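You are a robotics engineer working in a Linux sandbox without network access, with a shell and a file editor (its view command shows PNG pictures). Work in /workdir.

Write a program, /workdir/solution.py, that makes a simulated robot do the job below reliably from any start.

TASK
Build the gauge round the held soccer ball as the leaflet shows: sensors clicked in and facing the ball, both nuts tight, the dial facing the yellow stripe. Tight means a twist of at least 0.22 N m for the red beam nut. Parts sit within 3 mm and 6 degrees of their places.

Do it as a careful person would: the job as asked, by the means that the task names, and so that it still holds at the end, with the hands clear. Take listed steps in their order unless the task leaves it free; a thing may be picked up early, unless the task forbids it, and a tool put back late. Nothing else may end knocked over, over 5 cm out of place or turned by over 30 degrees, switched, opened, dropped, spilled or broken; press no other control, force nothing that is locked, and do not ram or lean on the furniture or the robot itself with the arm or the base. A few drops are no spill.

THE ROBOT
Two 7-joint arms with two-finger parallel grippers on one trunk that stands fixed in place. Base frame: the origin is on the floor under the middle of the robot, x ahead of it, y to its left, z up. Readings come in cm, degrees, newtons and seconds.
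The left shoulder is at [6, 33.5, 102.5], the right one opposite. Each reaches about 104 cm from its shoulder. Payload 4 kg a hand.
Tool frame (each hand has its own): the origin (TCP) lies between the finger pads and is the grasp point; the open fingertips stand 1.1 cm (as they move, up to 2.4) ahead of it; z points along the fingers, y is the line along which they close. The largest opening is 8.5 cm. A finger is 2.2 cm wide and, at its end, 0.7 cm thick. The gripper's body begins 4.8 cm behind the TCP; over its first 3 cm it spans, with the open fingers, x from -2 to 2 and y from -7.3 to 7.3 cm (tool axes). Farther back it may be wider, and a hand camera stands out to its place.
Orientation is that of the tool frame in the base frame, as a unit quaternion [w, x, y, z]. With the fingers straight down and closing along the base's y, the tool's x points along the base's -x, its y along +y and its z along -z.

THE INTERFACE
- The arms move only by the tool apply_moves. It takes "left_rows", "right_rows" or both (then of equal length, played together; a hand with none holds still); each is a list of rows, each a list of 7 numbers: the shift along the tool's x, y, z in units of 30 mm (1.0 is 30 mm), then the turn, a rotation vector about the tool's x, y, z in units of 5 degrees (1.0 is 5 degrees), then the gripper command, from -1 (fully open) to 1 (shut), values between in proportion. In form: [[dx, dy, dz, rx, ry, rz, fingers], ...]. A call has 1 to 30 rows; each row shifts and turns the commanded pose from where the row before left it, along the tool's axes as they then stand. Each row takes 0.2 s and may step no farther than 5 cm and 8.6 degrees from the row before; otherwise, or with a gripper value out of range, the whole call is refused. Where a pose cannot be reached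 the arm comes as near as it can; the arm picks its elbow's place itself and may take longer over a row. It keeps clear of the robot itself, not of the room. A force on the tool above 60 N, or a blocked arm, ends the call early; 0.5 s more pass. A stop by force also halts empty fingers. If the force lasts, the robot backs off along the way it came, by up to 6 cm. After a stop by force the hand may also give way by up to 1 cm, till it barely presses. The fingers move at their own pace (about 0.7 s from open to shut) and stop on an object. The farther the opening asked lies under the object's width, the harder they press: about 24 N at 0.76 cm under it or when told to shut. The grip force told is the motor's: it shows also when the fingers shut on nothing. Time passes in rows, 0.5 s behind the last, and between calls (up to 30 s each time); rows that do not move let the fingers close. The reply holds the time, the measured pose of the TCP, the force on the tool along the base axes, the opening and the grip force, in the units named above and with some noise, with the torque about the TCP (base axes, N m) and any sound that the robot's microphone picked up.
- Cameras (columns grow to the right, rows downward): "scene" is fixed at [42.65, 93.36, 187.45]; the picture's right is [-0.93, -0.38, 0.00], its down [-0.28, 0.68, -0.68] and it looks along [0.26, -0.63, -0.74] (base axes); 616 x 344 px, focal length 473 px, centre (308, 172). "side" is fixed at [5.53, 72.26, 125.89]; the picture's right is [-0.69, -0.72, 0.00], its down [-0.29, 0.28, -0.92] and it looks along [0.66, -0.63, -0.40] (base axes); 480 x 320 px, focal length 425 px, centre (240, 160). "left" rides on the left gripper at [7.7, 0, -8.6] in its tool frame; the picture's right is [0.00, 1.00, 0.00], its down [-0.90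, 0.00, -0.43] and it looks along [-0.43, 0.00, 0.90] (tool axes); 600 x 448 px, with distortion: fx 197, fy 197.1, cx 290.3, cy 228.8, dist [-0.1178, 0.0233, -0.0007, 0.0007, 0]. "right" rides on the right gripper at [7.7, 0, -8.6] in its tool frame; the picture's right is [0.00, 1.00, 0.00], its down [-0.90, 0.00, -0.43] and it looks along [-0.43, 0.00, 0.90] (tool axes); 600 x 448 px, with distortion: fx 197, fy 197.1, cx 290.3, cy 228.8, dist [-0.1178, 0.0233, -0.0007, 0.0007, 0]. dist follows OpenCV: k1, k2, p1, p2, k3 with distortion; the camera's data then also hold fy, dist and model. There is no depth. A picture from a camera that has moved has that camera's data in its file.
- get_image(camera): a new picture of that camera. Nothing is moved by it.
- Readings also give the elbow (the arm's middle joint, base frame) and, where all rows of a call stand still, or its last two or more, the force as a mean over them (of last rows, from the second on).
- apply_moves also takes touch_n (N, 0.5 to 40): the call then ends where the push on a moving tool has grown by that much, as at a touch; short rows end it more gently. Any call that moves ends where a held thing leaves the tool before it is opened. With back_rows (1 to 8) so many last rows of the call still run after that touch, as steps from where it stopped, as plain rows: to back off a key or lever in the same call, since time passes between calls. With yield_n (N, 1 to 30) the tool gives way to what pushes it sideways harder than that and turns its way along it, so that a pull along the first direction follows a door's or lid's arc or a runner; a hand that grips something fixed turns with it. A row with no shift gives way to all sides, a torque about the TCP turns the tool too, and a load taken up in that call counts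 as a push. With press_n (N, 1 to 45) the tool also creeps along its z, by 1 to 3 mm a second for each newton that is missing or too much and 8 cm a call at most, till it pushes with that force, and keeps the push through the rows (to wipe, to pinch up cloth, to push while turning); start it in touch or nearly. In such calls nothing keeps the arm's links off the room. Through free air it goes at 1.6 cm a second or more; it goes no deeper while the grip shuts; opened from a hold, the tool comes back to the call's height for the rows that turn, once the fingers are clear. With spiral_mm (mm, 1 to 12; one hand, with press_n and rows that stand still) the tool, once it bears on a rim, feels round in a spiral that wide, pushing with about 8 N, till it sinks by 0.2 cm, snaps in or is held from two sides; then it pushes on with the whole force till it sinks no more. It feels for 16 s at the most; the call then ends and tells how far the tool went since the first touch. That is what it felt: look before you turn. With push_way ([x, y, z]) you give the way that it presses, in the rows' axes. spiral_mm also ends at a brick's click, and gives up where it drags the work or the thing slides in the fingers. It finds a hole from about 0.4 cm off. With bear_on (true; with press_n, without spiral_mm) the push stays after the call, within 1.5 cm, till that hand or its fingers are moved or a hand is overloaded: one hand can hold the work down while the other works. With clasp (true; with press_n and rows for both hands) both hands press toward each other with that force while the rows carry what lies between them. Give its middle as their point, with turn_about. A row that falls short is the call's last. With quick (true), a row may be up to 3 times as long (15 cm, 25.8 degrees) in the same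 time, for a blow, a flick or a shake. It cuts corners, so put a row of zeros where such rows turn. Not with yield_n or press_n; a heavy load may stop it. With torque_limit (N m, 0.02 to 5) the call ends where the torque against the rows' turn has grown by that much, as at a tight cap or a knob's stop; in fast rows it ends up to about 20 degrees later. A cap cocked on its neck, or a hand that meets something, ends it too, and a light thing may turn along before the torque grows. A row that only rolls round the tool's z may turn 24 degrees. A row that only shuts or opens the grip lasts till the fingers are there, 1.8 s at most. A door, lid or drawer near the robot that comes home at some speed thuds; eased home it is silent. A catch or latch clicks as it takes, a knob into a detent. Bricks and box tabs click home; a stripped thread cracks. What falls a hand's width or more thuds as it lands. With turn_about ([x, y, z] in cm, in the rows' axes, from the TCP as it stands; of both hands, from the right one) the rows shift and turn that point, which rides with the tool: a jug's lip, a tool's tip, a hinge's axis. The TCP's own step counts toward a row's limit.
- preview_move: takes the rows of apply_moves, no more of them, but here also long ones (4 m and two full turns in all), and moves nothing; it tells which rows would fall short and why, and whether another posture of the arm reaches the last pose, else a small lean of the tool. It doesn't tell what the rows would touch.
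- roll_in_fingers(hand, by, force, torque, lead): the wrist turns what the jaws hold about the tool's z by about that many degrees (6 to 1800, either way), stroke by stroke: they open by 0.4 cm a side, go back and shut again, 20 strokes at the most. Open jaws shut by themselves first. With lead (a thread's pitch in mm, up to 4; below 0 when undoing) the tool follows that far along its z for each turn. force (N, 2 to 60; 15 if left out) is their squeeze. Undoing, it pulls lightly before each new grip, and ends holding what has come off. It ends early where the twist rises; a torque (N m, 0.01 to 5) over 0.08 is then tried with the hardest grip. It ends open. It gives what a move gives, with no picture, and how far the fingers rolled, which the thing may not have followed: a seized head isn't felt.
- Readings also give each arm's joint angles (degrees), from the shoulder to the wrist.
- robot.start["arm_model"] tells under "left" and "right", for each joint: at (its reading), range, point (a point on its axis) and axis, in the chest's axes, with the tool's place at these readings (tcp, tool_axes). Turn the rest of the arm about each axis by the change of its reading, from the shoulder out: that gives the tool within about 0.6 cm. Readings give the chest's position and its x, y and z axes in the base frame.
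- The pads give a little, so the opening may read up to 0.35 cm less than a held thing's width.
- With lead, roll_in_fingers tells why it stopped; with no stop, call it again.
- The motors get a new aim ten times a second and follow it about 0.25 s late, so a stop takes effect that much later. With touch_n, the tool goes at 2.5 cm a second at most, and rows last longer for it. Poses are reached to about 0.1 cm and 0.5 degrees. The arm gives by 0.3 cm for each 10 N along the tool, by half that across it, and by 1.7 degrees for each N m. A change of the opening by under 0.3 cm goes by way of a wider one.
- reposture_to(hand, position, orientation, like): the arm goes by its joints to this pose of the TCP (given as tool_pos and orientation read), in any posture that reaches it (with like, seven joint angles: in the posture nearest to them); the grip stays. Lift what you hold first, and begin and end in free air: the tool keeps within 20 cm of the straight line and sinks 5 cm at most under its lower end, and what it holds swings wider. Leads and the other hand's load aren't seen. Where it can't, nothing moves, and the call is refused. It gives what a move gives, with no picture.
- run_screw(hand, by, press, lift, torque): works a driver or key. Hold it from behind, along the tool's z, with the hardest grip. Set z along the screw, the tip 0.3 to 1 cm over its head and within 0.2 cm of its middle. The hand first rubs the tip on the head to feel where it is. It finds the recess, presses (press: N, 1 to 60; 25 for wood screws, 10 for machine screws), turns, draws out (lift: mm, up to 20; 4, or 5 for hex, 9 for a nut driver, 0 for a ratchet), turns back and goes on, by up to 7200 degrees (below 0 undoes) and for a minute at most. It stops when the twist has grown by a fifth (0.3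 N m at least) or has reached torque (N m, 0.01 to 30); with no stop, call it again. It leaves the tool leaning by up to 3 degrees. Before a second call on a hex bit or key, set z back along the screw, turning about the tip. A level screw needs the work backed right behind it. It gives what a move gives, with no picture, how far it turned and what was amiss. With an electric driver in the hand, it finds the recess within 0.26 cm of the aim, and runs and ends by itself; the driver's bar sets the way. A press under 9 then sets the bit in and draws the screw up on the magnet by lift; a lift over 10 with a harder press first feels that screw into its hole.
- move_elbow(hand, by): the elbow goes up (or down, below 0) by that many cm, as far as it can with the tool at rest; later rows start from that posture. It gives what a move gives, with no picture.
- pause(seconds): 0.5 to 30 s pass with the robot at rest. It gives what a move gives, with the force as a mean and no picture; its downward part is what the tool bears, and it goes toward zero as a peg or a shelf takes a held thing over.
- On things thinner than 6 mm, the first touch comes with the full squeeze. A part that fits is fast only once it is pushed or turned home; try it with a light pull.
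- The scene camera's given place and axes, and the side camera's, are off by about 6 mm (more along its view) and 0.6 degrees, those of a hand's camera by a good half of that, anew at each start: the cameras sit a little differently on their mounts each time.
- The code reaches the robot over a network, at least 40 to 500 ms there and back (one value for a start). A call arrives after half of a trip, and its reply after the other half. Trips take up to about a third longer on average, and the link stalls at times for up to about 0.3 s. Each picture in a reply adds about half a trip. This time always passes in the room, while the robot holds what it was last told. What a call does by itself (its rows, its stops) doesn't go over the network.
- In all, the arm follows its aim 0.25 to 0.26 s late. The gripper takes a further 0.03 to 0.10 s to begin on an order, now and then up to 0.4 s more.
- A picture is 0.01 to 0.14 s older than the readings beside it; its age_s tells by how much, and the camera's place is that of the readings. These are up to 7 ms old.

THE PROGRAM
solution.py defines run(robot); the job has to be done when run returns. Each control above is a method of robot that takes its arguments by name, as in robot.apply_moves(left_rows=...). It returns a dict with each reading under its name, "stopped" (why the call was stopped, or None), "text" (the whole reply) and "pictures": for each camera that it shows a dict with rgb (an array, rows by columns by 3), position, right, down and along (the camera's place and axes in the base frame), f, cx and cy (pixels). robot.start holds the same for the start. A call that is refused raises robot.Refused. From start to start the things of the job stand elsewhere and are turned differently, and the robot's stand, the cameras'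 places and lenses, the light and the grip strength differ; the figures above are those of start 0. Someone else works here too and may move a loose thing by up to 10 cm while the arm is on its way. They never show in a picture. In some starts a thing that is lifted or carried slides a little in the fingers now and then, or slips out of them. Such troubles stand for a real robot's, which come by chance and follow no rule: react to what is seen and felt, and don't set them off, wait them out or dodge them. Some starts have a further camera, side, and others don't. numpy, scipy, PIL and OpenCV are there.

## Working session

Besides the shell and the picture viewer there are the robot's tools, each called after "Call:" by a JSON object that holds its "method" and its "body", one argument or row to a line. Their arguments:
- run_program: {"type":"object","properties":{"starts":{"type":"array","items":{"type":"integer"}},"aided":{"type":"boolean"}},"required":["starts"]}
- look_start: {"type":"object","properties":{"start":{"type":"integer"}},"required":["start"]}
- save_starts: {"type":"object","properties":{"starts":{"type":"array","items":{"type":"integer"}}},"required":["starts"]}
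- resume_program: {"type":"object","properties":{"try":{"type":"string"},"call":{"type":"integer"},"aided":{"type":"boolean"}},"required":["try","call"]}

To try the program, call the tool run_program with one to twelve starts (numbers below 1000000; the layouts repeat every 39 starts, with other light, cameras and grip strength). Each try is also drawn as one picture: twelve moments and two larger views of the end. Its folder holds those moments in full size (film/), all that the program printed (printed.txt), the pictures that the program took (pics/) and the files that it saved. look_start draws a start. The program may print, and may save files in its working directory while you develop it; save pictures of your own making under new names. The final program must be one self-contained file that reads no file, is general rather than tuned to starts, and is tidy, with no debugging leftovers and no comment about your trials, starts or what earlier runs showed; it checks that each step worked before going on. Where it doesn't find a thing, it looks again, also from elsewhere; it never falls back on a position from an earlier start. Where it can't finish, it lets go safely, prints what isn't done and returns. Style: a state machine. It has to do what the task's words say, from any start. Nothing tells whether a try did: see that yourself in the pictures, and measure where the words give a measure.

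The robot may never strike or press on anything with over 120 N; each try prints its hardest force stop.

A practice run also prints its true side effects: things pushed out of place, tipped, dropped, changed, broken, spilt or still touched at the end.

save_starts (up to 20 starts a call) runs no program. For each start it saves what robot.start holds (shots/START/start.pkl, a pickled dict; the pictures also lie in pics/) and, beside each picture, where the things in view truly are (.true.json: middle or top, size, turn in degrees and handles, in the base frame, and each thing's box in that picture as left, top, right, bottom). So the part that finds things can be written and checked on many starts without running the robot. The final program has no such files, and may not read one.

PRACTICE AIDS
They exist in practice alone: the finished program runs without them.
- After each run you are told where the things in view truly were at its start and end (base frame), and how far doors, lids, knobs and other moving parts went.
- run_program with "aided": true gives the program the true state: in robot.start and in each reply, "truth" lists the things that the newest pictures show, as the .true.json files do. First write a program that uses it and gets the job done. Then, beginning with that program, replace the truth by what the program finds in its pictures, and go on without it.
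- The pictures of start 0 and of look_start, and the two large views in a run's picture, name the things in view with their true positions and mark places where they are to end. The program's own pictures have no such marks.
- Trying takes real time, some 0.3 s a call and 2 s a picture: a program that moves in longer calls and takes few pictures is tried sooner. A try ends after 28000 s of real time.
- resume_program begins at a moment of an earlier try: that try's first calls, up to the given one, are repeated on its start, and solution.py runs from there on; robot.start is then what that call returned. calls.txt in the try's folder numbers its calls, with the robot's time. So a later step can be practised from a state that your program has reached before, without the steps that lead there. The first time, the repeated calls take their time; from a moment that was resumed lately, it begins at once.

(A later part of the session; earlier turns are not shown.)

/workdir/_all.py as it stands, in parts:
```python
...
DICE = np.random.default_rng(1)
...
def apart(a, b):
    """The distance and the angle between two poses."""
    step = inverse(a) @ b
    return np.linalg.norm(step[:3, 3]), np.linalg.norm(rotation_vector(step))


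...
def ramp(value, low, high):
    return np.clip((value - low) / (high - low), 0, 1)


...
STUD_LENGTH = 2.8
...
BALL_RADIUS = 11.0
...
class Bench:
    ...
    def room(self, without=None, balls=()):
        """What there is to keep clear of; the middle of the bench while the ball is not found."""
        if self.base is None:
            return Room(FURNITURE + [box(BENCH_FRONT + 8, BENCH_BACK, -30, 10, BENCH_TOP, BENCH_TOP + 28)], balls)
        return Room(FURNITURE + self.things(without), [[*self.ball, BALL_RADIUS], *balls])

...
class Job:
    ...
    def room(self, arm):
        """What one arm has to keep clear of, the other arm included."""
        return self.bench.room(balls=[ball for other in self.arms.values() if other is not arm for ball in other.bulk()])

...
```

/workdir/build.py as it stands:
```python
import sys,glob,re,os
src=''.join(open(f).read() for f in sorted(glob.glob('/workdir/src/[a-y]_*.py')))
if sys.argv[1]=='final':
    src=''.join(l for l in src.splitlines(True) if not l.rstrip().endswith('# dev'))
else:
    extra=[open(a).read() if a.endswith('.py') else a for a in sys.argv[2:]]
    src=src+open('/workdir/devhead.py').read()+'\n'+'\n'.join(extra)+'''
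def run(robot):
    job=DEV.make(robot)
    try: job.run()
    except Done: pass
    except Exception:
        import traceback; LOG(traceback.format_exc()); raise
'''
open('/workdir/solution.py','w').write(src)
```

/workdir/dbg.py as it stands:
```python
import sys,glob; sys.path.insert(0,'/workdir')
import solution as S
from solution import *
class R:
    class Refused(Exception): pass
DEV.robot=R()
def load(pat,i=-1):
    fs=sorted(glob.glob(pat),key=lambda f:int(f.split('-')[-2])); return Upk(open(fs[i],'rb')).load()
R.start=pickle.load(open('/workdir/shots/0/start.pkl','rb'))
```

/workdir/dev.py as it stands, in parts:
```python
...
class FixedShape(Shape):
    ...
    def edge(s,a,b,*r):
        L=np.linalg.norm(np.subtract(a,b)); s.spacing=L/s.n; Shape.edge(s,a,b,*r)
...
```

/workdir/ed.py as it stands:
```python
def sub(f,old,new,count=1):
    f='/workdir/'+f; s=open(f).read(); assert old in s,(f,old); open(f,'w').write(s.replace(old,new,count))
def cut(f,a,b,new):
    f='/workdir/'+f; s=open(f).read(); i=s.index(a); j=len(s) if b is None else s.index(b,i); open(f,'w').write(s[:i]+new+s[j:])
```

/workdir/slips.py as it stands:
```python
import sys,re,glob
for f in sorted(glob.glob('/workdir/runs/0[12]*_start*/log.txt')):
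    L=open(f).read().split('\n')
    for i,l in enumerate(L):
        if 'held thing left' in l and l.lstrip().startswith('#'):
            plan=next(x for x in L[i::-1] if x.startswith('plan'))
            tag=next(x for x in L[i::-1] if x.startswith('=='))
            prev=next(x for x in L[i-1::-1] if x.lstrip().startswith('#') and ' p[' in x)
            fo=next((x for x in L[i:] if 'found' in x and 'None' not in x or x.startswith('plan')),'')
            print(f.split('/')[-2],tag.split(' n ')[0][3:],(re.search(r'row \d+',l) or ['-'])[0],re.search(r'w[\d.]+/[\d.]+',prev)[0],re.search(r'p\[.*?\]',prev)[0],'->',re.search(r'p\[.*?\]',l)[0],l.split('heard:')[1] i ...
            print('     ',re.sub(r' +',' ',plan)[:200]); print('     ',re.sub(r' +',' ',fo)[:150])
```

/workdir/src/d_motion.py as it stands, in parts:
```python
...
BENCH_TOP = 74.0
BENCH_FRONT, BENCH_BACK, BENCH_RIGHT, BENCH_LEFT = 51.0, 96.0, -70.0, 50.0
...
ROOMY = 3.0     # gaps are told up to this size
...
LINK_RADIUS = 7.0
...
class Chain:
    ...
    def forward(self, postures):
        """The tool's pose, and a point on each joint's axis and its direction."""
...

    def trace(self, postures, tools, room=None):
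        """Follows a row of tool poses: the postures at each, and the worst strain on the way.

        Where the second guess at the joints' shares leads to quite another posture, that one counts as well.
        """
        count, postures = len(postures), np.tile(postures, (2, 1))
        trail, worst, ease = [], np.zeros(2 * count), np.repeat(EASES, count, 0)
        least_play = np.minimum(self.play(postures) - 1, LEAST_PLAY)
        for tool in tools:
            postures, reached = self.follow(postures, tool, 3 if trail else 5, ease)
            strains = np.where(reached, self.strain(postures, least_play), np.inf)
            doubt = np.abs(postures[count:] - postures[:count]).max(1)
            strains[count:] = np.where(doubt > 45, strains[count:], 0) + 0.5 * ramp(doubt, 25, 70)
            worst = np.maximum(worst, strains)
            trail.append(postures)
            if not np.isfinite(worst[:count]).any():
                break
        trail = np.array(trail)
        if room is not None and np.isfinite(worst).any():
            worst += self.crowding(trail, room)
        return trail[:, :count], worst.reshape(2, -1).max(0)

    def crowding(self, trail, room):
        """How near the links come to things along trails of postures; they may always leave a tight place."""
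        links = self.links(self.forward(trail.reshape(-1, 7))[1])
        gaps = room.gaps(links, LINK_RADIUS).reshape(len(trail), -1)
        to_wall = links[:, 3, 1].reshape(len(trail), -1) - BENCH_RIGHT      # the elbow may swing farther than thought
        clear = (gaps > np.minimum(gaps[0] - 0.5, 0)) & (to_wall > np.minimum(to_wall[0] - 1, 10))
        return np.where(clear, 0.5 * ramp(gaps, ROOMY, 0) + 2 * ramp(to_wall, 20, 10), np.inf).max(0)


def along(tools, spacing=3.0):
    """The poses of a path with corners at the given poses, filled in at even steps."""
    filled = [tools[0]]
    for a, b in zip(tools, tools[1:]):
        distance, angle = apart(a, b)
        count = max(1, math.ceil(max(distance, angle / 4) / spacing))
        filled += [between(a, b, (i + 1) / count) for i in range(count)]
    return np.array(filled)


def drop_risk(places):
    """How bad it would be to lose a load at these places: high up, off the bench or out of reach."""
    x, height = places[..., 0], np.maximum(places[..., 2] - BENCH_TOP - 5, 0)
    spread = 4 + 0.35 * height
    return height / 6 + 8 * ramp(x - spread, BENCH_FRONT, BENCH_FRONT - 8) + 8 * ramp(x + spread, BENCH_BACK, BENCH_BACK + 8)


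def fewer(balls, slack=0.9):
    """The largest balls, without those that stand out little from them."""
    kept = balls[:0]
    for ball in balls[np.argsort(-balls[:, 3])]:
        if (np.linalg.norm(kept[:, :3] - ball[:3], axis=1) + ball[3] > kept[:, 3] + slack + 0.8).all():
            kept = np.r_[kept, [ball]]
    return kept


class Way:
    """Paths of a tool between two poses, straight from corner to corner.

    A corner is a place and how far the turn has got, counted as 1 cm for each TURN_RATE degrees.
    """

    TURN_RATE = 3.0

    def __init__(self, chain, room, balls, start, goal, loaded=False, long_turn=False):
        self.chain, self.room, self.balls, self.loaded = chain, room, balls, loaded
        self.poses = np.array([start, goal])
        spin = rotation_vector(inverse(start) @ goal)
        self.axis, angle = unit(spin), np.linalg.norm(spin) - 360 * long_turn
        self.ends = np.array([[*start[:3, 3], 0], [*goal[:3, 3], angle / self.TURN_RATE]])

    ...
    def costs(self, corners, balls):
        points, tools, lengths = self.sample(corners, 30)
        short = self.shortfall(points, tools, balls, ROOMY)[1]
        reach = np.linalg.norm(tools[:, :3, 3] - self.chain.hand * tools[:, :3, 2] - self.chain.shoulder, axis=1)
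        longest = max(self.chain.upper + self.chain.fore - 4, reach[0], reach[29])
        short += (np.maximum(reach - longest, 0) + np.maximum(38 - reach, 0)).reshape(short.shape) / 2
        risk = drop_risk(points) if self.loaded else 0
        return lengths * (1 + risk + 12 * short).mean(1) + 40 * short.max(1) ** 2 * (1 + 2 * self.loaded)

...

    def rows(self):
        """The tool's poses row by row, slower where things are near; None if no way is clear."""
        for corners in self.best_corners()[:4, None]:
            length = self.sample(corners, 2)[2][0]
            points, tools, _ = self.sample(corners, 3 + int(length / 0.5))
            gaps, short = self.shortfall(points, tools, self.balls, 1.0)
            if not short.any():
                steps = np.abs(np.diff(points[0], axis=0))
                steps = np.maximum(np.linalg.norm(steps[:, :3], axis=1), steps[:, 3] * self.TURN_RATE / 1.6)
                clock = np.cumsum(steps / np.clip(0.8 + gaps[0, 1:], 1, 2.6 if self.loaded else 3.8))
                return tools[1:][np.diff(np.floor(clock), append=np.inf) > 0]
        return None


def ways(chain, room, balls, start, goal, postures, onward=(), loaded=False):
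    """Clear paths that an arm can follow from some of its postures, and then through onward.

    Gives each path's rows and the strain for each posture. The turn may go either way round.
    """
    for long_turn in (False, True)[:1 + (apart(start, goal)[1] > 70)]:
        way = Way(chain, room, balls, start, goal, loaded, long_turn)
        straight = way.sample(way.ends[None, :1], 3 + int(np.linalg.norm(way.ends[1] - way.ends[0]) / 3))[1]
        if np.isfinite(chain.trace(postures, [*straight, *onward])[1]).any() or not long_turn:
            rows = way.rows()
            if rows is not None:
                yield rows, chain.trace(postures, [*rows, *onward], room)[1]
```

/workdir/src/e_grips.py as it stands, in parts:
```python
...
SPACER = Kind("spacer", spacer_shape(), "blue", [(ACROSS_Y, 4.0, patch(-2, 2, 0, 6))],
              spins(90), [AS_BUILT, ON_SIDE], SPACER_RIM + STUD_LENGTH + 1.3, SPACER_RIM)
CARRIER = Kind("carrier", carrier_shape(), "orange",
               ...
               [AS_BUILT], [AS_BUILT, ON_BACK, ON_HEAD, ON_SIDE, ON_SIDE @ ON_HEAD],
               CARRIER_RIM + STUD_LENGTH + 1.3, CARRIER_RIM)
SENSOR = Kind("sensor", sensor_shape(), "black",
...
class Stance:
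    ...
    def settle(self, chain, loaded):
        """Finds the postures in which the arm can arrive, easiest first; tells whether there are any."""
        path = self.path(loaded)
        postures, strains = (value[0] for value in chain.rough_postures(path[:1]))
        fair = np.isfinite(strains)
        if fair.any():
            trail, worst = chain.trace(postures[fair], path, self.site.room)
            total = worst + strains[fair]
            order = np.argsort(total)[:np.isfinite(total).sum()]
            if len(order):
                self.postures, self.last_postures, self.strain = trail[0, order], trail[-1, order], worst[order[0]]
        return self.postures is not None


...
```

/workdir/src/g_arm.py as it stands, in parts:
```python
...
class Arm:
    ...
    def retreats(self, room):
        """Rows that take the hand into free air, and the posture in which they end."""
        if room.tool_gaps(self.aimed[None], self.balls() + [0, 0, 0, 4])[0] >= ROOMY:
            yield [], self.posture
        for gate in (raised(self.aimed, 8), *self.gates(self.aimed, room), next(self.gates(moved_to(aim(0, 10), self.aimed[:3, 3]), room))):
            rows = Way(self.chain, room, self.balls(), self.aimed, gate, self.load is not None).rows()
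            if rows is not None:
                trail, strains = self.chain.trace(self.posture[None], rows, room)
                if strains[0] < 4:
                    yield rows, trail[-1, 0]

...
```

```bash
cd /workdir && python3 slips.py | cut -c1-230 | tail -75; cat src/a_geometry.py | sed -n 1,110p
```

```text
011_start3 left spacer/bring - w3.97/30.1 p[ 87.55 -34.44  84.45] -> p[ 99.67 -17.14 103.18]  thud
      plan True right 3.47 p[ 87.5 -34.4 79.4] yaw59 pitch50 camdown 5.80 -> p[71.4 7.7 85.6] yaw-0 pitch50 camdown 5.80
      
019_start1 left post/bring row 16 w3.03/31.6 p[69.47 23.64 76.9 ] -> p[68.41 14.24 86.74] 
      plan True 0 left 3.52 0.31 p[69.5 23.6 76.9] yaw-4 pitch0 camup 4.80 -> p[70.3 7.6 89.2] yaw-0 pitch90 camup 4.80
       found post [70.9 8. 90.6] lean 0 yaw -91 sup 0.28 n 78 sc 0.24 true [71.3, 16.0, 75.5] tilt 90
019_start3 right post/bring row 9 w2.99/31.0 p[71.61 18.87 77.07] -> p[70.1  15.65 85.87] 
      plan True 0 left 4.64 0.12 p[71.4 19. 77. ] yaw-54 pitch0 camup 4.80 -> p[ 70.2 -27.3 87.2] yaw-0 pitch90 camup 4.80
       found post [ 71.8 -27.3 90.5] lean 0 yaw 90 sup 0.00 n 0 sc 0.21 true [74.6, 19.3, 75.5] tilt 90
019_start6 right nut/screw row 16 w5.18/0.1 p[ 71.49 -27.56 108.14] -> p[ 72.06 -27.8  108.95] 
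      plan True 0 right 5.87 0.00 p[ 57.1 -31.3 77.2] yaw56 pitch30 camup 5.20 -> p[ 71.6 -27.7 107.8] yaw60 pitch30 camup 5.20
       found nut [ 71.8 -27.4 105.5] lean 0 yaw 90 sup 0.00 n 0 sc 0.00 true [71.8, -27.3, 105.5] tilt 0
020_start9 left post/bring row 9 w2.98/24.0 p[77.24 17.18 77.18] -> p[75.05 15.5  84.14] 
      plan True 0 left 3.23 0.23 p[77.3 17.3 77.1] yaw1 pitch10 camup 4.80 -> p[70.2 7.6 88.9] yaw-0 pitch100 camup 4.80
       found post [71.2 7.1 90.1] lean 3 yaw -90 sup 0.24 n 40 sc 0.27 true [78.7, 16.7, 75.5] tilt 90
020_start9 left post/bring row 13 w3.01/23.5 p[77.43 16.49 77.02] -> p[76.43 15.64 86.38] 
      plan True 0 left 3.15 0.29 p[77.7 16.6 77.2] yaw5 pitch11 camup 4.80 -> p[70.2 7.6 88.9] yaw-0 pitch100 camup 4.80
       found post [71.5 9.6 90.2] lean 1 yaw -90 sup 0.25 n 29 sc 0.26 true [79.0, 14.3, 75.5] tilt 90
021_start17 left nut/bring row 12 w3.33/28.1 p[56.8  11.28 77.04] -> p[60.94 11.21 94.36] 
      plan True 0 left 6.45 0.00 p[56.8 11.2 77. ] yaw32 pitch40 camup 5.20 -> p[ 71.4 7.3 107.6] yaw30 pitch40 camup 5.20
       found nut [ 71.5 8.1 104.4] lean 14 yaw -91 sup 0.50 n 4 sc 0.03 true [57.9, 11.8, 74.9] tilt 0
021_start17 bush/bring row 10 w2.59/28.4 p[55.42  1.65 77.26] -> p[53.54  2.39 89.82] 
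      plan True 0 right 5.41 0.00 p[55.5 1.7 77.3] yaw80 pitch60 camup 4.40 -> p[ 71.6 -11.1 107. ] yaw75 pitch60 camup 4.40
       found bush [ 71.9 -9.8 104.4] lean 0 yaw -0 sup 0.00 n 0 sc 0.00 true [54.5, 3.0, 75.3] tilt 86
021_start19 left post/bring row 26 w3.02/31.3 p[70.58 25.95 76.89] -> p[70.29  9.19 97.82] 
      plan True 0 left 3.57 0.29 p[70.6 25.9 76.9] yaw137 pitch0 camdown 4.80 -> p[70.2 7.7 89.2] yaw-0 pitch90 camup 4.80
       found post [71.7 8. 90.5] lean 1 yaw -90 sup 0.38 n 120 sc 0.24 true [83.4, 15.1, 75.5] tilt 90
021_start19 left spacer/bring row 24 w4.01/30.1 p[ 73.95 -49.05  79.12] -> p[ 77.15 -18.77 109.79]  thud, thud
      plan True 0 right 5.19 0.26 p[ 73.9 -49.1 79.2] yaw-13 pitch60 camup 5.80 -> p[71. 7.7 85.4] yaw-0 pitch60 camup 5.80
       found spacer [71.3 7.9 83.2] lean 1 yaw -92 sup 0.50 n 40 sc 0.18 true [71.8, -27.3, 83.2] tilt 0
021_start19 left nut/bring row 10 w3.37/30.9 p[55.58  9.48 77.07] -> p[58.58  5.63 88.11]  thud
      plan True 0 left 6.55 0.00 p[55.8 9.5 77.1] yaw34 pitch40 camup 5.20 -> p[ 70.9 7.3 107.7] yaw30 pitch40 camup 5.20
       found nut [ 70.9 7.7 104.8] lean 13 yaw -91 sup 0.44 n 4 sc 0.03 true [71.8, -27.3, 105.5] tilt 0
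021_start20 right spacer/bring row 21 w4.01/21.5 p[ 83.39 -39.52  79.26] -> p[ 71.24 -27.22 112.13]  thud, thud
      plan True 0 right 3.04 0.30 p[ 83.4 -39.5 79.2] yaw-12 pitch60 camup 5.80 -> p[ 71.3 -27.3 85.4] yaw-0 pitch60 camup 5.80
       found spacer [ 71.7 -27.5 83.1] lean 7 yaw 90 sup 0.59 n 79 sc 0.15 true [79.4, -48.5, 77.0] tilt 0
021_start22 left carrier/bring row 10 w4.39/25.0 p[ 56.16 -17.65  76.92] -> p[ 55.58 -16.93  88.82] 
      plan True 0 left 3.56 0.24 p[ 56.4 -17.9 76.8] yaw-30 pitch60 camup 6.20 -> p[71.8 8.4 89.1] yaw-90 pitch60 camup 6.20
       found carrier [71.8 6.1 87.7] lean 1 yaw -90 sup 0.41 n 38 sc 0.07 true [56.9, -18.3, 75.3] tilt 0
021_start22 bush/bring row 7 w2.51/24.5 p[60.94  4.46 77.28] -> p[60.77  3.91 83.7 ] 
      plan True 0 left 5.32 0.00 p[60.9 4.4 77.3] yaw-81 pitch60 camup 4.40 -> p[ 71.4 -8.4 107. ] yaw-75 pitch60 camup 4.40
       found bush [ 71.8 -9.7 104.4] lean 0 yaw -0 sup 0.00 n 0 sc 0.00 true [61.0, 2.9, 75.2] tilt 0
021_start22 bush/bring row 9 w2.56/24.7 p[60.31  3.21 77.62] -> p[58.78  5.01 88.76] 
      plan True 0 right 5.34 0.00 p[60.3 3.4 77.7] yaw-19 pitch40 camup 4.40 -> p[ 71. -9.5 107.4] yaw-15 pitch40 camup 4.40
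       found bush [ 71.8 -9.7 104.4] lean 0 yaw -0 sup 0.00 n 0 sc 0.00 true [60.7, 2.4, 75.2] tilt 0
021_start23 right post/bring row 8 w2.96/37.1 p[66.8  16.6  76.84] -> p[66.12 15.12 83.21] 
      plan True 0 left 4.50 0.11 p[66.8 16.7 76.9] yaw9 pitch0 camup 4.80 -> p[ 70.4 -27.4 89.2] yaw-0 pitch90 camup 4.80
       found post [ 70.6 -27.7 90.3] lean 1 yaw 85 sup 0.73 n 8 sc 0.23 true [68.0, 16.7, 75.5] tilt 90
021_start24 left post/bring row 16 w2.98/28.7 p[71.7  25.42 77.05] -> p[76.43 19.21 87.23]  thud
      plan True 0 left 3.53 0.30 p[71.5 25.6 77.1] yaw-38 pitch0 camup 4.80 -> p[70.2 7.7 87.2] yaw0 pitch90 camup 4.80
       found post [71.8 7.6 90.5] lean 0 yaw -90 sup 0.10 n 12 sc 0.26 true [78.4, 23.3, 75.5] tilt 90
021_start24 left carrier/bring row 12 w4.37/28.6 p[ 56.24 -24.92  76.84] -> p[ 60.44 -23.13  95.07]  thud
      plan True 0 left 3.80 0.24 p[ 56.3 -25. 76.8] yaw-30 pitch60 camup 6.20 -> p[71.8 8.3 89. ] yaw-90 pitch60 camup 6.20
       found carrier [71.8 6. 87.6] lean 1 yaw -90 sup 0.43 n 3 sc 0.04 true [71.8, -25.5, 87.5] tilt 0
"""Builds the ball gauge round the held soccer ball, in the order of the leaflet.

Lengths are in cm, forces in N and angles in degrees unless a name says otherwise.
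A pose is a 4 x 4 matrix that takes a part's or a tool's own axes to the base frame.
"""
import functools
import itertools
import math

import cv2
import numpy as np
from scipy.spatial.transform import Rotation

cv2.setNumThreads(1)
DICE = np.random.default_rng(1)

# --------------------------------------------------------------------------- poses

UP = np.array([0.0, 0.0, 1.0])


def shift(x=0.0, y=0.0, z=0.0):
    pose = np.eye(4)
    pose[:3, 3] = x, y, z
    return pose


def turn(x=0.0, y=0.0, z=0.0):
    """The pose that turns about the rotation vector (x, y, z)."""
    pose = np.eye(4)
    pose[:3, :3] = cv2.Rodrigues(np.radians([x, y, z], dtype=float))[0]
    return pose


def nudge(six):
    """The pose for three shifts and a rotation vector."""
    pose = turn(*six[3:])
    pose[:3, 3] = six[:3]
    return pose


def inverse(pose):
    back = np.eye(4)
    back[:3, :3] = pose[:3, :3].T
    back[:3, 3] = -pose[:3, :3].T @ pose[:3, 3]
    return back


def carry(pose, points):
    """Points under one pose, or under each of a stack of poses."""
    moved = points @ np.swapaxes(pose[..., :3, :3], -1, -2)
    return moved + (pose[:3, 3] if pose.ndim == 2 else pose[..., None, :3, 3])


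def rotation_vector(pose):
    return np.degrees(Rotation.from_matrix(pose[:3, :3]).as_rotvec())


def apart(a, b):
    """The distance and the angle between two poses."""
    step = inverse(a) @ b
    return np.linalg.norm(step[:3, 3]), np.linalg.norm(rotation_vector(step))


def between(a, b, share):
    pose = a @ turn(*rotation_vector(inverse(a) @ b) * share)
    pose[:3, 3] = a[:3, 3] + (b[:3, 3] - a[:3, 3]) * share
    return pose


def raised(pose, height):
    return shift(z=height) @ pose


def moved_to(pose, place):
    return shift(*(place - pose[:3, 3])) @ pose


def lean(pose):
    """How far a pose's z axis is from upright."""
    return math.degrees(math.acos(np.clip(pose[2, 2], -1, 1)))


def aim(yaw, pitch, camera_up=True):
    """Tool axes: fingers down, swung up by pitch toward the heading yaw, closing level."""
    return turn(z=yaw) @ turn(y=-pitch) @ turn(x=180) @ turn(z=0 if camera_up else 180)


def spins(step):
    return [turn(z=angle) for angle in range(0, 360, step)]


def ramp(value, low, high):
    return np.clip((value - low) / (high - low), 0, 1)


def unit(v):
    return v / np.maximum(np.linalg.norm(v, axis=-1, keepdims=True), 1e-9)


# --------------------------------------------------------------------------- shapes

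def rectangle(x0, x1, y0, y1):
    return np.array([[x0, y0], [x1, y0], [x1, y1], [x0, y1]], float)


def square(half, x=0.0, y=0.0):
    return rectangle(x - half, x + half, y - half, y + half)

Traceback (most recent call last):
  File "/workdir/slips.py", line 6, in <module>
    plan=next(x for x in L[i::-1] if x.startswith('plan'))
StopIteration
```

```bash
cd /workdir && cat ed.py && cat devhead.py | head -150 && cat fake.py | head -80 && cat t2.py
```

```text
def sub(f,old,new,count=1):
    f='/workdir/'+f; s=open(f).read(); assert old in s,(f,old); open(f,'w').write(s.replace(old,new,count))
def cut(f,a,b,new):
    f='/workdir/'+f; s=open(f).read(); i=s.index(a); j=len(s) if b is None else s.index(b,i); open(f,'w').write(s[:i]+new+s[j:])
import sys,os,glob,json,pickle,re,resource
sys.path.insert(0,'/workdir')
from devlog import *
def true_parts(things):
    out=[]
    for t in things:
        c=t['centre']; n=t['name']; y=t['yaw']; z0,z1=t['foot_top_z']; T=shift(c[0],c[1],z0)@turn(z=y)
        if n=='profile post': out.append((POST,shift(*c)@turn(z=y)@turn(x=-t['tilt'])@shift(z=-15.3)))
        if n=='square spacer': out.append((SPACER,T))
        if n=='sensor carrier': out.append((CARRIER,T@shift(-1.8)))
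        if n=='gauge beam': out.append((BEAM,T))
        if n=='gauge bush': out.append((BUSH,T@shift(z=1.4)))
        if n=='red beam nut': out.append((NUT,T))
        if n=='distance sensor': out.append((SENSOR,T@shift(z=1.0)))
        if n=='dial gauge': out.append((DIAL,T@turn(z=90)@shift(z=3.6)))
    return out


class Pk(pickle.Pickler):
    def persistent_id(s,o):
        if o is DEV.robot: return 'robot'
        if isinstance(o,View):
            if not hasattr(o,'file'):
                DEV.k+=1; o.file=os.path.abspath('view%d.pkl'%DEV.k)
                pickle.dump((o.smooth.astype(np.float16),o.tool,o.opening),open(o.file,'wb'))
            return (o.file,o.lens)
        if isinstance(o,Kind): return 'g:'+o.name.upper()
        if isinstance(o,type) and globals().get(o.__name__) is o and o.__module__==Job.__module__: return 'g:'+o.__name__
class Upk(pickle.Unpickler):
    seen={}
    def persistent_load(s,i):
        if isinstance(i,tuple):
            if (id(s),i[0]) not in s.seen:
                v=View.__new__(View); sm,v.tool,v.opening=pickle.load(open(i[0],'rb')); v.smooth=sm.astype(np.float32)
                v.file,v.lens=i; v.maps={}; v.gripper=Solids(gripper_boxes(v.opening)); s.__dict__.setdefault('mine',{})
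                return s.mine.setdefault(i[0],v)
        return DEV.robot if i=='robot' else globals()[i[2:]]
class Dev:
    stop_after=None; script=None; at=None; then=None; robot=None; resumed=None
    def begin(s,job,state):
        job.steps=[t for t in job.steps if t.kind not in s.skip]
        if s.resumed: state=getattr(job,s.then or s.resumed)
        if s.script: s.script(job); s.enter(job,job.finish); return getattr(job,s.then) if s.then else None
        return state
    def make(s,robot):
        st=robot.start; s.robot=robot
        s.start=int(re.findall(r'start(\d+)',os.getcwd())[-1])
        if st['time']==0: return Job(robot)
        fs=sorted(glob.glob('/workdir/runs/%s/st_%d-*%s.pkl'%(*s.load,s.at or '')),key=lambda f:int(f.split('-')[-2])); f=fs[0]
        job=Upk(open(f,'rb')).load(); s.resumed=f.split('-')[-1][:-4]; LOG.n=s.load[1]; LOG.t=st['time']
        job.arms['left'].readings.update(st); LOG('RESUMED',f,st['time'])
        for a in job.arms.values():
            if apart(a.aimed,a.tool)[0]>.4: a.aimed=a.tool
        return job
    k=0; bad=0; cap=1750
    def enter(s,job,state):
        LOG.tag='%s/%s'%(job.step.name if job.step else '',state.__name__); LOG('==',LOG.tag,'n',LOG.n,'cpu %.0f'%time.process_time(),'mem',resource.getrusage(0).ru_maxrss//1000)
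        s.k+=1
        if True:
            r=job.arms['left'].readings; r.pop('pictures',None)
            Pk(open('st_%d-%.1f-%d-%s.pkl'%(LOG.n,LOG.t,s.k,state.__name__),'wb')).dump(job)
        s.bad+=state.__name__=='recover'
        if LOG.t>s.cap or s.bad>12: raise Done()
        if state.__name__=='next_step':
            if s.stop_after is not None and sum(t.done for t in job.steps)>=s.stop_after: raise Done()
    def fill(s,job):
        import tools
        T=true_parts(tools.truth(s.start%39))
        for K,p in T:
            next(q for q in job.bench.parts if q.kind is K and q.pose is None).pose=p
        job.bench.place_block()
    def found(s,part,m):
        if m is None: return LOG('  found',part.kind.name,None)
        c=carry(m.pose,CENTRE[part.kind.name]); tr=''
        T=[t for t in s.truth or [] if t['name']==NAMES[part.kind.name]]
        if T: t=min(T,key=lambda t:np.linalg.norm(t['centre']-c)); tr='true %s tilt %s'%(t['centre'],t.get('tilt'))
        LOG('  found',part.kind.name,c.round(1),'lean %.0f yaw %.0f sup %.2f n %d sc %.2f'%(lean(m.pose),np.degrees(np.arctan2(m.pose[1,0],m.pose[0,0])),m.support,m.count,m.score),tr)
    def review(s,bench,view,near):
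        o=[]
        for p in near:
            m=bench.search([view],p).fit(p.pose,p.freedom(p.pose))
            if m.samples>=40 and m.merit<.45: o.append('%s %d %.2f %.2f'%(p.kind.name,m.samples,m.support,m.score))
        if o: LOG('  review',' | '.join(o))
    def match(s,name,m,pose,kind,frame=None):
        F=np.eye(4) if frame is None else frame.copy()
        if frame is None: F[:3,3]=carry(pose,kind.middle)
        tr=''
        if s.truth:
            c=carry(m.pose,CENTRE[kind.name]); T=[t for t in s.truth if t['name']==NAMES[kind.name]]
            if T:
                t=min(T,key=lambda t:np.linalg.norm(t['centre']-c)); tr='ERR %s tilt %s/%.0f'%((c-t['centre']).round(2),t.get('tilt'),lean(m.pose))
                if frame is not None: tr+=' prior %s'%(carry(pose,CENTRE[kind.name])-t['centre']).round(2)
        LOG('  match',name,six(inverse(F)@m.pose@inverse(pose)@F),'sup %.2f n %d sc %.2f'%(m.support,m.count,m.score),tr)
        pickle.dump(dict(pose=m.pose,prior=pose),open('m%04d.pkl'%LOG.n,'wb'))
    def nut(s,job):
        job.arm.look()
        if s.truth: LOG('  nuts',[(t['centre'],t['yaw'],t['tilt']) for t in s.truth if 'nut' in t['name'] and t['centre'][2]>90])
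    skip=()
    def predict(s,arm,rows): s.q=arm.chain.trace(arm.posture[None],rows)[0][-1,0]
    def compare(s,arm):
        if np.abs(s.q-arm.posture).max()>6: LOG('  posture off',s.q.round(),arm.posture.round())
    @property
    def truth(s):
        t=LOG.truth
        return t['things'] if isinstance(t,dict) and 'things' in t else t
NAMES=dict(post='profile post',spacer='square spacer',carrier='sensor carrier',beam='gauge beam',bush='gauge bush',nut='red beam nut',sensor='distance sensor',dial='dial gauge')
CENTRE={k:np.array(v,float) for k,v in dict(post=(0,0,15.3),spacer=(0,0,3),carrier=(1.8,0,1.3),beam=(0,0,.8),bush=(0,0,-.2),nut=(0,0,.9),sensor=(0,0,1.1),dial=(0,0,2.3)).items()}
class Done(Exception): pass
DEV=Dev()
"""kinematic stand-in to catch crashes offline"""
import sys,pickle,os,time,numpy as np
os.makedirs('/tmp/f_start%s'%sys.argv[1],exist_ok=True); os.chdir('/tmp/f_start%s'%sys.argv[1])
sys.path.insert(0,'/tmp/fsol')
import solution as S
S.LOG.f=open('log.txt','w')
for f in __import__('glob').glob('*.pkl'): os.remove(f)
class Robot:
    class Refused(Exception): pass
    def __init__(s,n):
        s.start=pickle.load(open(f'/workdir/shots/{n}/start.pkl','rb')); s.r=dict(s.start); s.t=0
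        s.C={h:S.Chain(s.start,h) for h in S.SIDES}; s.q={h:np.array(s.start[h+'_joint angles']) for h in S.SIDES}; s.w={h:8.54 for h in S.SIDES}
    def reply(s):
        o={'stopped':None,'text':'snap','time':round(s.t,1)}
        for h in S.SIDES:
            T=s.C[h].forward(s.q[h][None])[0][0]; x,y,z,w=S.Rotation.from_matrix(T[:3,:3]).as_quat()
            o.update({h+'_tool_pos':T[:3,3],h+'_orientation':[w,x,y,z],h+'_joint angles':s.q[h],h+'_gripper_width':s.w[h],h+'_wrist_force':[0,0,0],h+'_mean force':[0,0,0],h+'_wrist_torque':[0,0,.5],h+'_grasp_force':0,h+'_elbow':s.C[h].forward(s.q[h][None])[1][0,3]})
        return o
    def reposture_to(s,hand,position,orientation,like):
        s.t+=1+np.abs(s.q[hand]-like).max()/20; s.q[hand]=np.array(like); return s.reply()
    def move_elbow(s,**k): return s.reply()
    def apply_moves(s,**k):
        if k.get('torque_limit')==.15:
            s.k=getattr(s,'k',0)+1
            if s.k%2==0: s.w[job.arm.hand]=3.3; return dict(s.reply(),stopped='torque')
        for h in S.SIDES:
            T=s.C[h].forward(s.q[h][None])[0][0]
            for r in k.get(h+'_rows',[]):
                assert np.linalg.norm(r[:3])*3<5 and np.linalg.norm(r[3:6])*5<8.6,r
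                T=T@S.nudge(np.r_[np.array(r[:3])*3,np.array(r[3:6])*5]); q,ok=s.C[h].follow(s.q[h][None],T); s.q[h]=q[0]; s.t+=.2
                if (not ok[0] or s.C[h].play(q).min()<0) and getattr(s,'said',0)!=S.LOG.n: s.said=S.LOG.n; S.LOG('SHORT',q.round())
                s.w[h]=8.54*(1-r[6])/2 if r[6]<1 else job.move.width*(S.LOG.tag[-4:]!='snap')
                if S.LOG.tag[-5:]=='screw': s.w[h]=max(s.w[h],3.3)
                if 'touch_n' in k and S.LOG.tag[-3:] in ('put','ink') and (T@job.arm.held-job.move.leave.part)[2,3]<0.05+.7*(job.part.kind is S.NUT and job.final): return dict(s.reply(),stopped='touch')
        s.t+=.9; return s.reply()
    def preview_move(s,**k):
        for h in S.SIDES:
            T=s.C[h].forward(s.q[h][None])[0][0]; P=[T]
            for r in k.get(h+'_rows',[]): P.append(P[-1]@S.nudge(np.r_[np.array(r[:3])*3,np.array(r[3:6])*5]))
            if len(P)>1: return {'text':'every row is in reach' if np.isfinite(s.C[h].trace(s.q[h][None],S.along(P))[1][0]) else 'no'}
    def get_image(s,camera):
        p=dict(s.start['pictures'][camera]); T=s.C[camera].forward(s.q[camera][None])[0][0]@job.arms[camera].lens.given
        p.update(position=T[:3,3],right=T[:3,0],down=T[:3,1],along=T[:3,2]); return {'pictures':{camera:p}}
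class M:
    def __init__(s,p): s.pose=p; s.sure=s.likely=True; s.refuted=False; s.support=s.score=s.merit=1; s.count=s.samples=99
S.Search.__init__=lambda *a,**k:None; S.Search.near=S.Search.fit=lambda s,p,f:M(p); S.Search.facing=lambda *a:1
S.find_stripe=lambda v:S.shift(71.83,-9.81,75.2); S.calibrate=lambda v,b:b; S.wood_tint=lambda v:np.zeros(3)
def find(s,part,views):
    if part is s.parts[0]: S.DEV.fill(job)
S.Bench.find=find
S.LOG.picture=lambda *a:None; S.DEV.match=lambda *a:None
if len(sys.argv)>2: exec(sys.argv[2])
r=Robot(int(sys.argv[1])); job=S.DEV.make(r)
try: job.run()
except S.Done: pass
S.LOG('robot time',r.t,'cpu',time.process_time())
from dbg import *
import re
cases=[]
for f in sorted(glob.glob('runs/021_start*/log.txt')):
    L=open(f).read().split('\n')
    for i,l in enumerate(L):
        if l.startswith('SETBACK') and 'finds no way' in l:
            n=int(re.search(r' n (\d+)',L[i+1])[1]); tag=next(x for x in L[i::-1] if x.startswith('=='))
            if 'recover' not in L[i+1]: continue
            if 'approach' not in tag: print(f,tag); continue
            k=sum(x.startswith('==') for x in L[:i+2])
            cases.append(min(glob.glob(f.replace('log.txt',f'st_{n}-*-recover.pkl')),key=lambda g:abs(int(g.split('-')[-2])-k)))
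pickle.dump(cases,open('noway.pkl','wb'))
for c in cases:
    job=Upk(open(c,'rb')).load(); arm=job.arm; mv=job.move; room=job.room(arm); goal=mv.take.back
    print(c,desc(goal),'now',arm.posture.round(),'\n   want',mv.postures.round().tolist()[:3],'elbow',arm.chain.forward(mv.postures)[1][:3,3].round().tolist())
    for gate in arm.gates(goal,room):
        rows=Way(arm.chain,room,arm.balls(),gate,goal).rows()
        if rows is None: print('  gate',gate[:3,3],'no rows'); continue
        trail,strains=arm.chain.trace(mv.postures,[*rows[::-1],gate]); starts=trail[-1,np.isfinite(strains)]
        s2=arm.chain.trace(starts,[gate,*rows,*mv.path],room)[1] if len(starts) else None
        print('  gate',gate[:3,3],len(rows),strains,s2, None if s2 is None else [len(arm.swings(arm.posture,starts[i:i+1],room)) for i in range(len(starts))])
```

```bash
cd /workdir && cat > e1.py <<'EOF'
from ed import *
f='src/d_motion.py'
cut(f,'def drop_risk(places):','def fewer(','''def drop_risk(places):
    """The rough chance that a load let go at these places ends off the bench or out of reach."""
    front, back = np.maximum(places[..., 0] - BENCH_FRONT, 0), np.maximum(BENCH_BACK + 4 - places[..., 0], 0)
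    bounce = 2 + 0.5 * np.maximum(places[..., 2] - BENCH_TOP - 3, 0)
    return 0.5 * np.exp(-front / bounce) + 0.4 * np.exp(-back / bounce) + 0.25 * np.exp(-front / 12)


''')
sub(f,'''    A corner is a place and how far the turn has got, counted as 1 cm for each TURN_RATE degrees.
    """''','''    A corner is a place and how far the turn has got, counted as 1 cm for each TURN_RATE degrees.
    The more care, the longer a way may be for keeping a load low and away from the bench's edge.
    """''')
sub(f,'''goal, loaded=False, long_turn=False):
        self.chain, self.room, self.balls, self.loaded = chain, room, balls, loaded''','''goal, care=0, long_turn=False):
        self.chain, self.room, self.balls, self.care = chain, room, balls, care''')
cut(f,'        risk = drop_risk(points) if self.loaded else 0','    def rows(self):','''        over_ball = np.linalg.norm(points[..., :2] - self.room.balls[0, :2], axis=2) if self.care else 0
        risk = self.care * (drop_risk(points) + 0.2 * ramp(over_ball, BALL_RADIUS + 3, BALL_RADIUS - 1))
        return lengths * (1 + risk + 12 * short).mean(1) + 40 * short.max(1) ** 2 * (1 + 3 * bool(self.care))

    def low_corners(self, count):
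        """Corners by chance, for ways that stay at the height of the lower end till they are near the higher one."""
        order = 1 if self.ends[0, 2] < self.ends[1, 2] else -1
        low, high = self.ends[::order]
        foot = np.r_[high[:2], low[2:]] + DICE.normal(0, [5, 7, 0, 0], (count, 1, 4))
        corners = low + np.array([[0.25], [0.75], [1], [1]]) * (foot - low)
        corners[:, :2] += DICE.normal([-4, 0, 0, 0], [9, 3, 0, 0], (count, 1, 4))
        corners[..., 2] += DICE.exponential(3, (count, 1))
        corners[:, 3, 2] = high[2]
        corners[..., 3] += np.sort(DICE.random((count, 4)) ** DICE.choice([0.3, 1, 3], (count, 1))) * (high - low)[3]
        return corners[:, ::order]

    def best_corners(self, count=90):
        """Corners improved by trial, from coarse to fine; the best come first."""
        balls, number = fewer(self.balls), 4 if self.care else 3
        corners = np.linspace(*self.ends, number + 2)[None, 1:-1]
        if not self.care and self.costs(corners, balls)[0] < 1.05 * np.linalg.norm(self.ends[1] - self.ends[0]) + 1:
            return corners
        shares = np.sort(DICE.random((3 * count, number, 4)) ** DICE.choice([0.3, 1, 3], (3 * count, 1, 4)), 1)
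        chances = self.ends[0] + shares * (self.ends[1] - self.ends[0])
        chances += DICE.normal([-7, 0, 5, 0], [9, 5, 9, 0], (3 * count, 1, 4)) * DICE.random((3 * count, number, 1)) ** 0.3
        corners = np.concatenate([corners, chances] + [self.low_corners(3 * count)] * bool(self.care))
        for size in np.geomspace(9, 1.5, 18 if self.care else 12):
            best = corners[np.argsort(self.costs(corners, balls))[:10]]
            steps = DICE.normal(0, size, (count, number, 4)) * (DICE.random((count, number, 4)) < 0.9 / number)
            corners = np.concatenate([best, best[DICE.integers(10, size=count)] + steps])
        return best

''')
sub(f,'2.6 if self.loaded else 3.8','2.6 if self.care else 3.8')
sub(f,'''    for long_turn in (False, True)[:1 + (apart(start, goal)[1] > 70)]:
        way = Way(chain, room, balls, start, goal, loaded, long_turn)''','''    for care, long_turn in itertools.product(CARES if loaded else [0], (False, True)[:1 + (apart(start, goal)[1] > 70)]):
        way = Way(chain, room, balls, start, goal, care, long_turn)''')
sub(f,'''def fewer(''','''CARES = (30, 3)     # with a load; the second where the arm cannot follow the most careful way


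def fewer(''')
sub(f,'''    def trace(self, postures, tools, room=None):''','''    def trace(self, postures, tools, room=None, leaving=True):''')
sub(f,'self.crowding(trail, room)\n','self.crowding(trail, room, leaving)\n')
cut(f,'    def crowding(self, trail, room):','def along(','''    def crowding(self, trail, room, leaving):
        """How near the links come to things along trails of postures; an arm may always be leaving a tight place."""
        links = self.links(self.forward(trail.reshape(-1, 7))[1])
        gaps = room.gaps(links, LINK_RADIUS).reshape(len(trail), -1)
        to_wall = links[:, 3, 1].reshape(len(trail), -1) - BENCH_RIGHT      # the elbow may swing farther than thought
        clear = (gaps > np.minimum(gaps[0] - 0.5, 0) * leaving) & (to_wall > (np.minimum(to_wall[0] - 1, 10) if leaving else 10))
        return np.where(clear, 0.5 * ramp(gaps, ROOMY, 0) + 2 * ramp(to_wall, 20, 10), np.inf).max(0)


''')
sub('src/g_arm.py','gate, self.load is not None).rows()','gate, CARES[-1] if self.load else 0).rows()')
f='src/e_grips.py'
sub(f,'chain.trace(postures[fair], path, self.site.room)','chain.trace(postures[fair], path, self.site.room, leaving=False)')
sub(f,'SPACER_RIM + STUD_LENGTH + 1.3','SPACER_RIM + STUD_LENGTH + 2.5')
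sub(f,'CARRIER_RIM + STUD_LENGTH + 1.3','CARRIER_RIM + STUD_LENGTH + 2.5')
EOF
python3 e1.py && grep -n "Way(" src/*.py && python3 build.py dev && cat tools.py | head -40 && cat dev.py | head -60
```

```text
src/d_motion.py:313:        way = Way(chain, room, balls, start, goal, care, long_turn)
src/g_arm.py:12:class NoWay(Setback):
src/g_arm.py:204:            rows = Way(self.chain, room, self.balls(), self.aimed, gate, CARES[-1] if self.load else 0).rows()
src/g_arm.py:213:            rows = Way(self.chain, room, self.balls(), gate, goal).rows()
src/g_arm.py:235:        raise NoWay(f"the {self.hand} arm finds no way to its next place")
import json,glob,pickle,os
import numpy as np
from PIL import Image, ImageDraw
def truth(s):
    T={}
    out=[]
    for f in glob.glob(f'/workdir/shots/{s}/pics/*.true.json'):
        for t in json.load(open(f))['things']:
            k=(t['name'],tuple(t['centre']))
            if k not in T: T[k]=t
    return list(T.values())
def sheet(files,cols,out,scale=1,labels=None):
    ims=[Image.open(f).convert('RGB') if isinstance(f,str) else (f if isinstance(f,Image.Image) else Image.fromarray(f)) for f in files]
    w=max(i.size[0] for i in ims);h=max(i.size[1] for i in ims)
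    w=int(w*scale);h=int(h*scale)
    S=Image.new('RGB',(w*cols,h*((len(ims)+cols-1)//cols)))
    for k,i in enumerate(ims):
        i=i.resize((int(i.size[0]*scale),int(i.size[1]*scale)),Image.LANCZOS)
        if labels: ImageDraw.Draw(i).text((3,3),str(labels[k]),fill=(255,255,0))
        S.paste(i,((k%cols)*w,(k//cols)*h))
    S.save(out)
import cv2
def project(c,X):
    X=np.asarray(X,float)-c['position']
    x=X@c['right'];y=X@c['down'];z=X@c['along']
    x=x/z;y=y/z
    if 'dist' in c:
        k1,k2,p1,p2,k3=c['dist'];r2=x*x+y*y;f=1+r2*(k1+r2*(k2+r2*k3))
        x,y=x*f+2*p1*x*y+p2*(r2+2*x*x),y*f+p1*(r2+2*y*y)+2*p2*x*y
    return np.stack([c['cx']+c['f']*x,c['cy']+c.get('fy',c['f'])*y],-1)
def rectify(c,o,u,v,w,h,res):
    a,b=np.meshgrid(np.arange(int(w*res))/res,np.arange(int(h*res))/res)
    P=np.array(o)+a[...,None]*np.array(u)+b[...,None]*np.array(v)
    m=project(c,P).astype(np.float32)
    return cv2.remap(np.ascontiguousarray(c['rgb']),m[...,0],m[...,1],cv2.INTER_CUBIC)
def ray(c,u,v):
    if 'dist' in c:
        K=np.array([[c['f'],0,c['cx']],[0,c['fy'],c['cy']],[0,0,1]])
        x,y=cv2.undistortPointsIter(np.array([[[u,v]]],float),K,np.array(c['dist']),None,None,(3,50,1e-9))[0,0]
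    else: x,y=(u-c['cx'])/c['f'],(v-c['cy'])/c['f']
import sys,glob,os
from devlog import *
_src=''.join(open(f).read() for f in sorted(glob.glob('/workdir/src/[a-y]_*.py')))
exec(compile(_src,'/workdir/_all.py','exec'),globals())
open('/workdir/_all.py','w').write(_src)
from tools import *
def tool_of(o,h):
    q=o[h+'_orientation']; T=np.eye(4); T[:3,:3]=Rotation.from_quat([*q[1:],q[0]]).as_matrix(); T[:3,3]=o[h+'_tool_pos']; return T
def overlay(sightings,values,scale=3,pad=15,size=None,gam=0.75):
    v=sightings[0].view
    allp=np.concatenate([s.pixels(values,s.points) for s in sightings if len(s.points)])
    lo=np.maximum(allp.min(0)-pad,0).astype(int); hi=np.minimum(allp.max(0)+pad,v.lens.size).astype(int)
    if size: scale=size/max(hi-lo)
    im=cv2.resize((255*(v.smooth[lo[1]:hi[1],lo[0]:hi[0]]/255)**gam).astype(np.uint8),None,fx=scale,fy=scale,interpolation=cv2.INTER_CUBIC)
    for s in sightings:
        if not len(s.points): continue
        m=s.misses(values)
        for p,e,w in zip(s.pixels(values,s.points),m,s.weights):
            q=(p-lo+0.5)*scale-0.5
            cv2.circle(im,(int(round(q[0])),int(round(q[1]))),1,(0,255,0) if abs(e)<0.6 and w>0.15 else ((255,0,0) if w>0.15 else (0,128,255)),-1)
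    return im
class DimSighting(Sighting):
    """shape rebuilt from values"""
    def __init__(s,view,make,idx,place,**k):
        s.make,s.idx,s.cache=make,idx,{}
        super().__init__(view,None,place,**k)
    def shp(s,values):
        k=tuple(np.round(values[s.idx],6))
        if k not in s.cache: s.cache[k]=s.make(*k)
        return s.cache[k]
    def measure(s,values,reach):
        s.shape=s.shp(values); s.sel=s.pick(values); s.cur=None; Sighting.measure(s,values,reach)
    def misses(s,values):
        sh=s.shp(values); assert len(sh.points)==len(s.shape.points)
        return ((s.pixels(values,sh.points[s.sel])-s.found)*s.normals).sum(1)
class FixedShape(Shape):
    def __init__(s,n): super().__init__(); s.n=n
    def edge(s,a,b,*r):
        L=np.linalg.norm(np.subtract(a,b)); s.spacing=L/s.n; Shape.edge(s,a,b,*r)
def true_parts(things):
    out=[]
    for t in things:
        c=t['centre']; n=t['name']; y=t['yaw']; z0,z1=t['foot_top_z']; T=shift(c[0],c[1],z0)@turn(z=y)
        if n=='profile post': out.append((POST,shift(*c)@turn(z=y)@turn(x=-t['tilt'])@shift(z=-15.3)))
        if n=='square spacer': out.append((SPACER,T))
        if n=='sensor carrier': out.append((CARRIER,T@shift(-1.8)))
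        if n=='gauge beam': out.append((BEAM,T))
        if n=='gauge bush': out.append((BUSH,T@shift(z=1.4)))
        if n=='red beam nut': out.append((NUT,T))
        if n=='distance sensor': out.append((SENSOR,T@shift(z=1.0)))
        if n=='dial gauge': out.append((DIAL,T@turn(z=90)@shift(z=3.6)))
    return out

def load_view(run,n,lens=None):
    d=pickle.load(open(f'/workdir/runs/{run}/p{n:04d}.pkl','rb')); p=d['pic']; p['rgb']=cv2.imread(f'/workdir/runs/{run}/p{n:04d}.png')[...,::-1].copy()
    if lens is None:
        lens=Lens(p,camera_pose(p)@inverse(d['given'])); lens.mount=d['mount']; lens.wood=d['wood']
    v=View(p,lens,d['opening']); v.d=d; return v
def show(v,kind,pose,size=400,pad=20,**k):
    s=Sighting(v,kind.shape,lambda x:pose,**k); s.measure(None,2)
```

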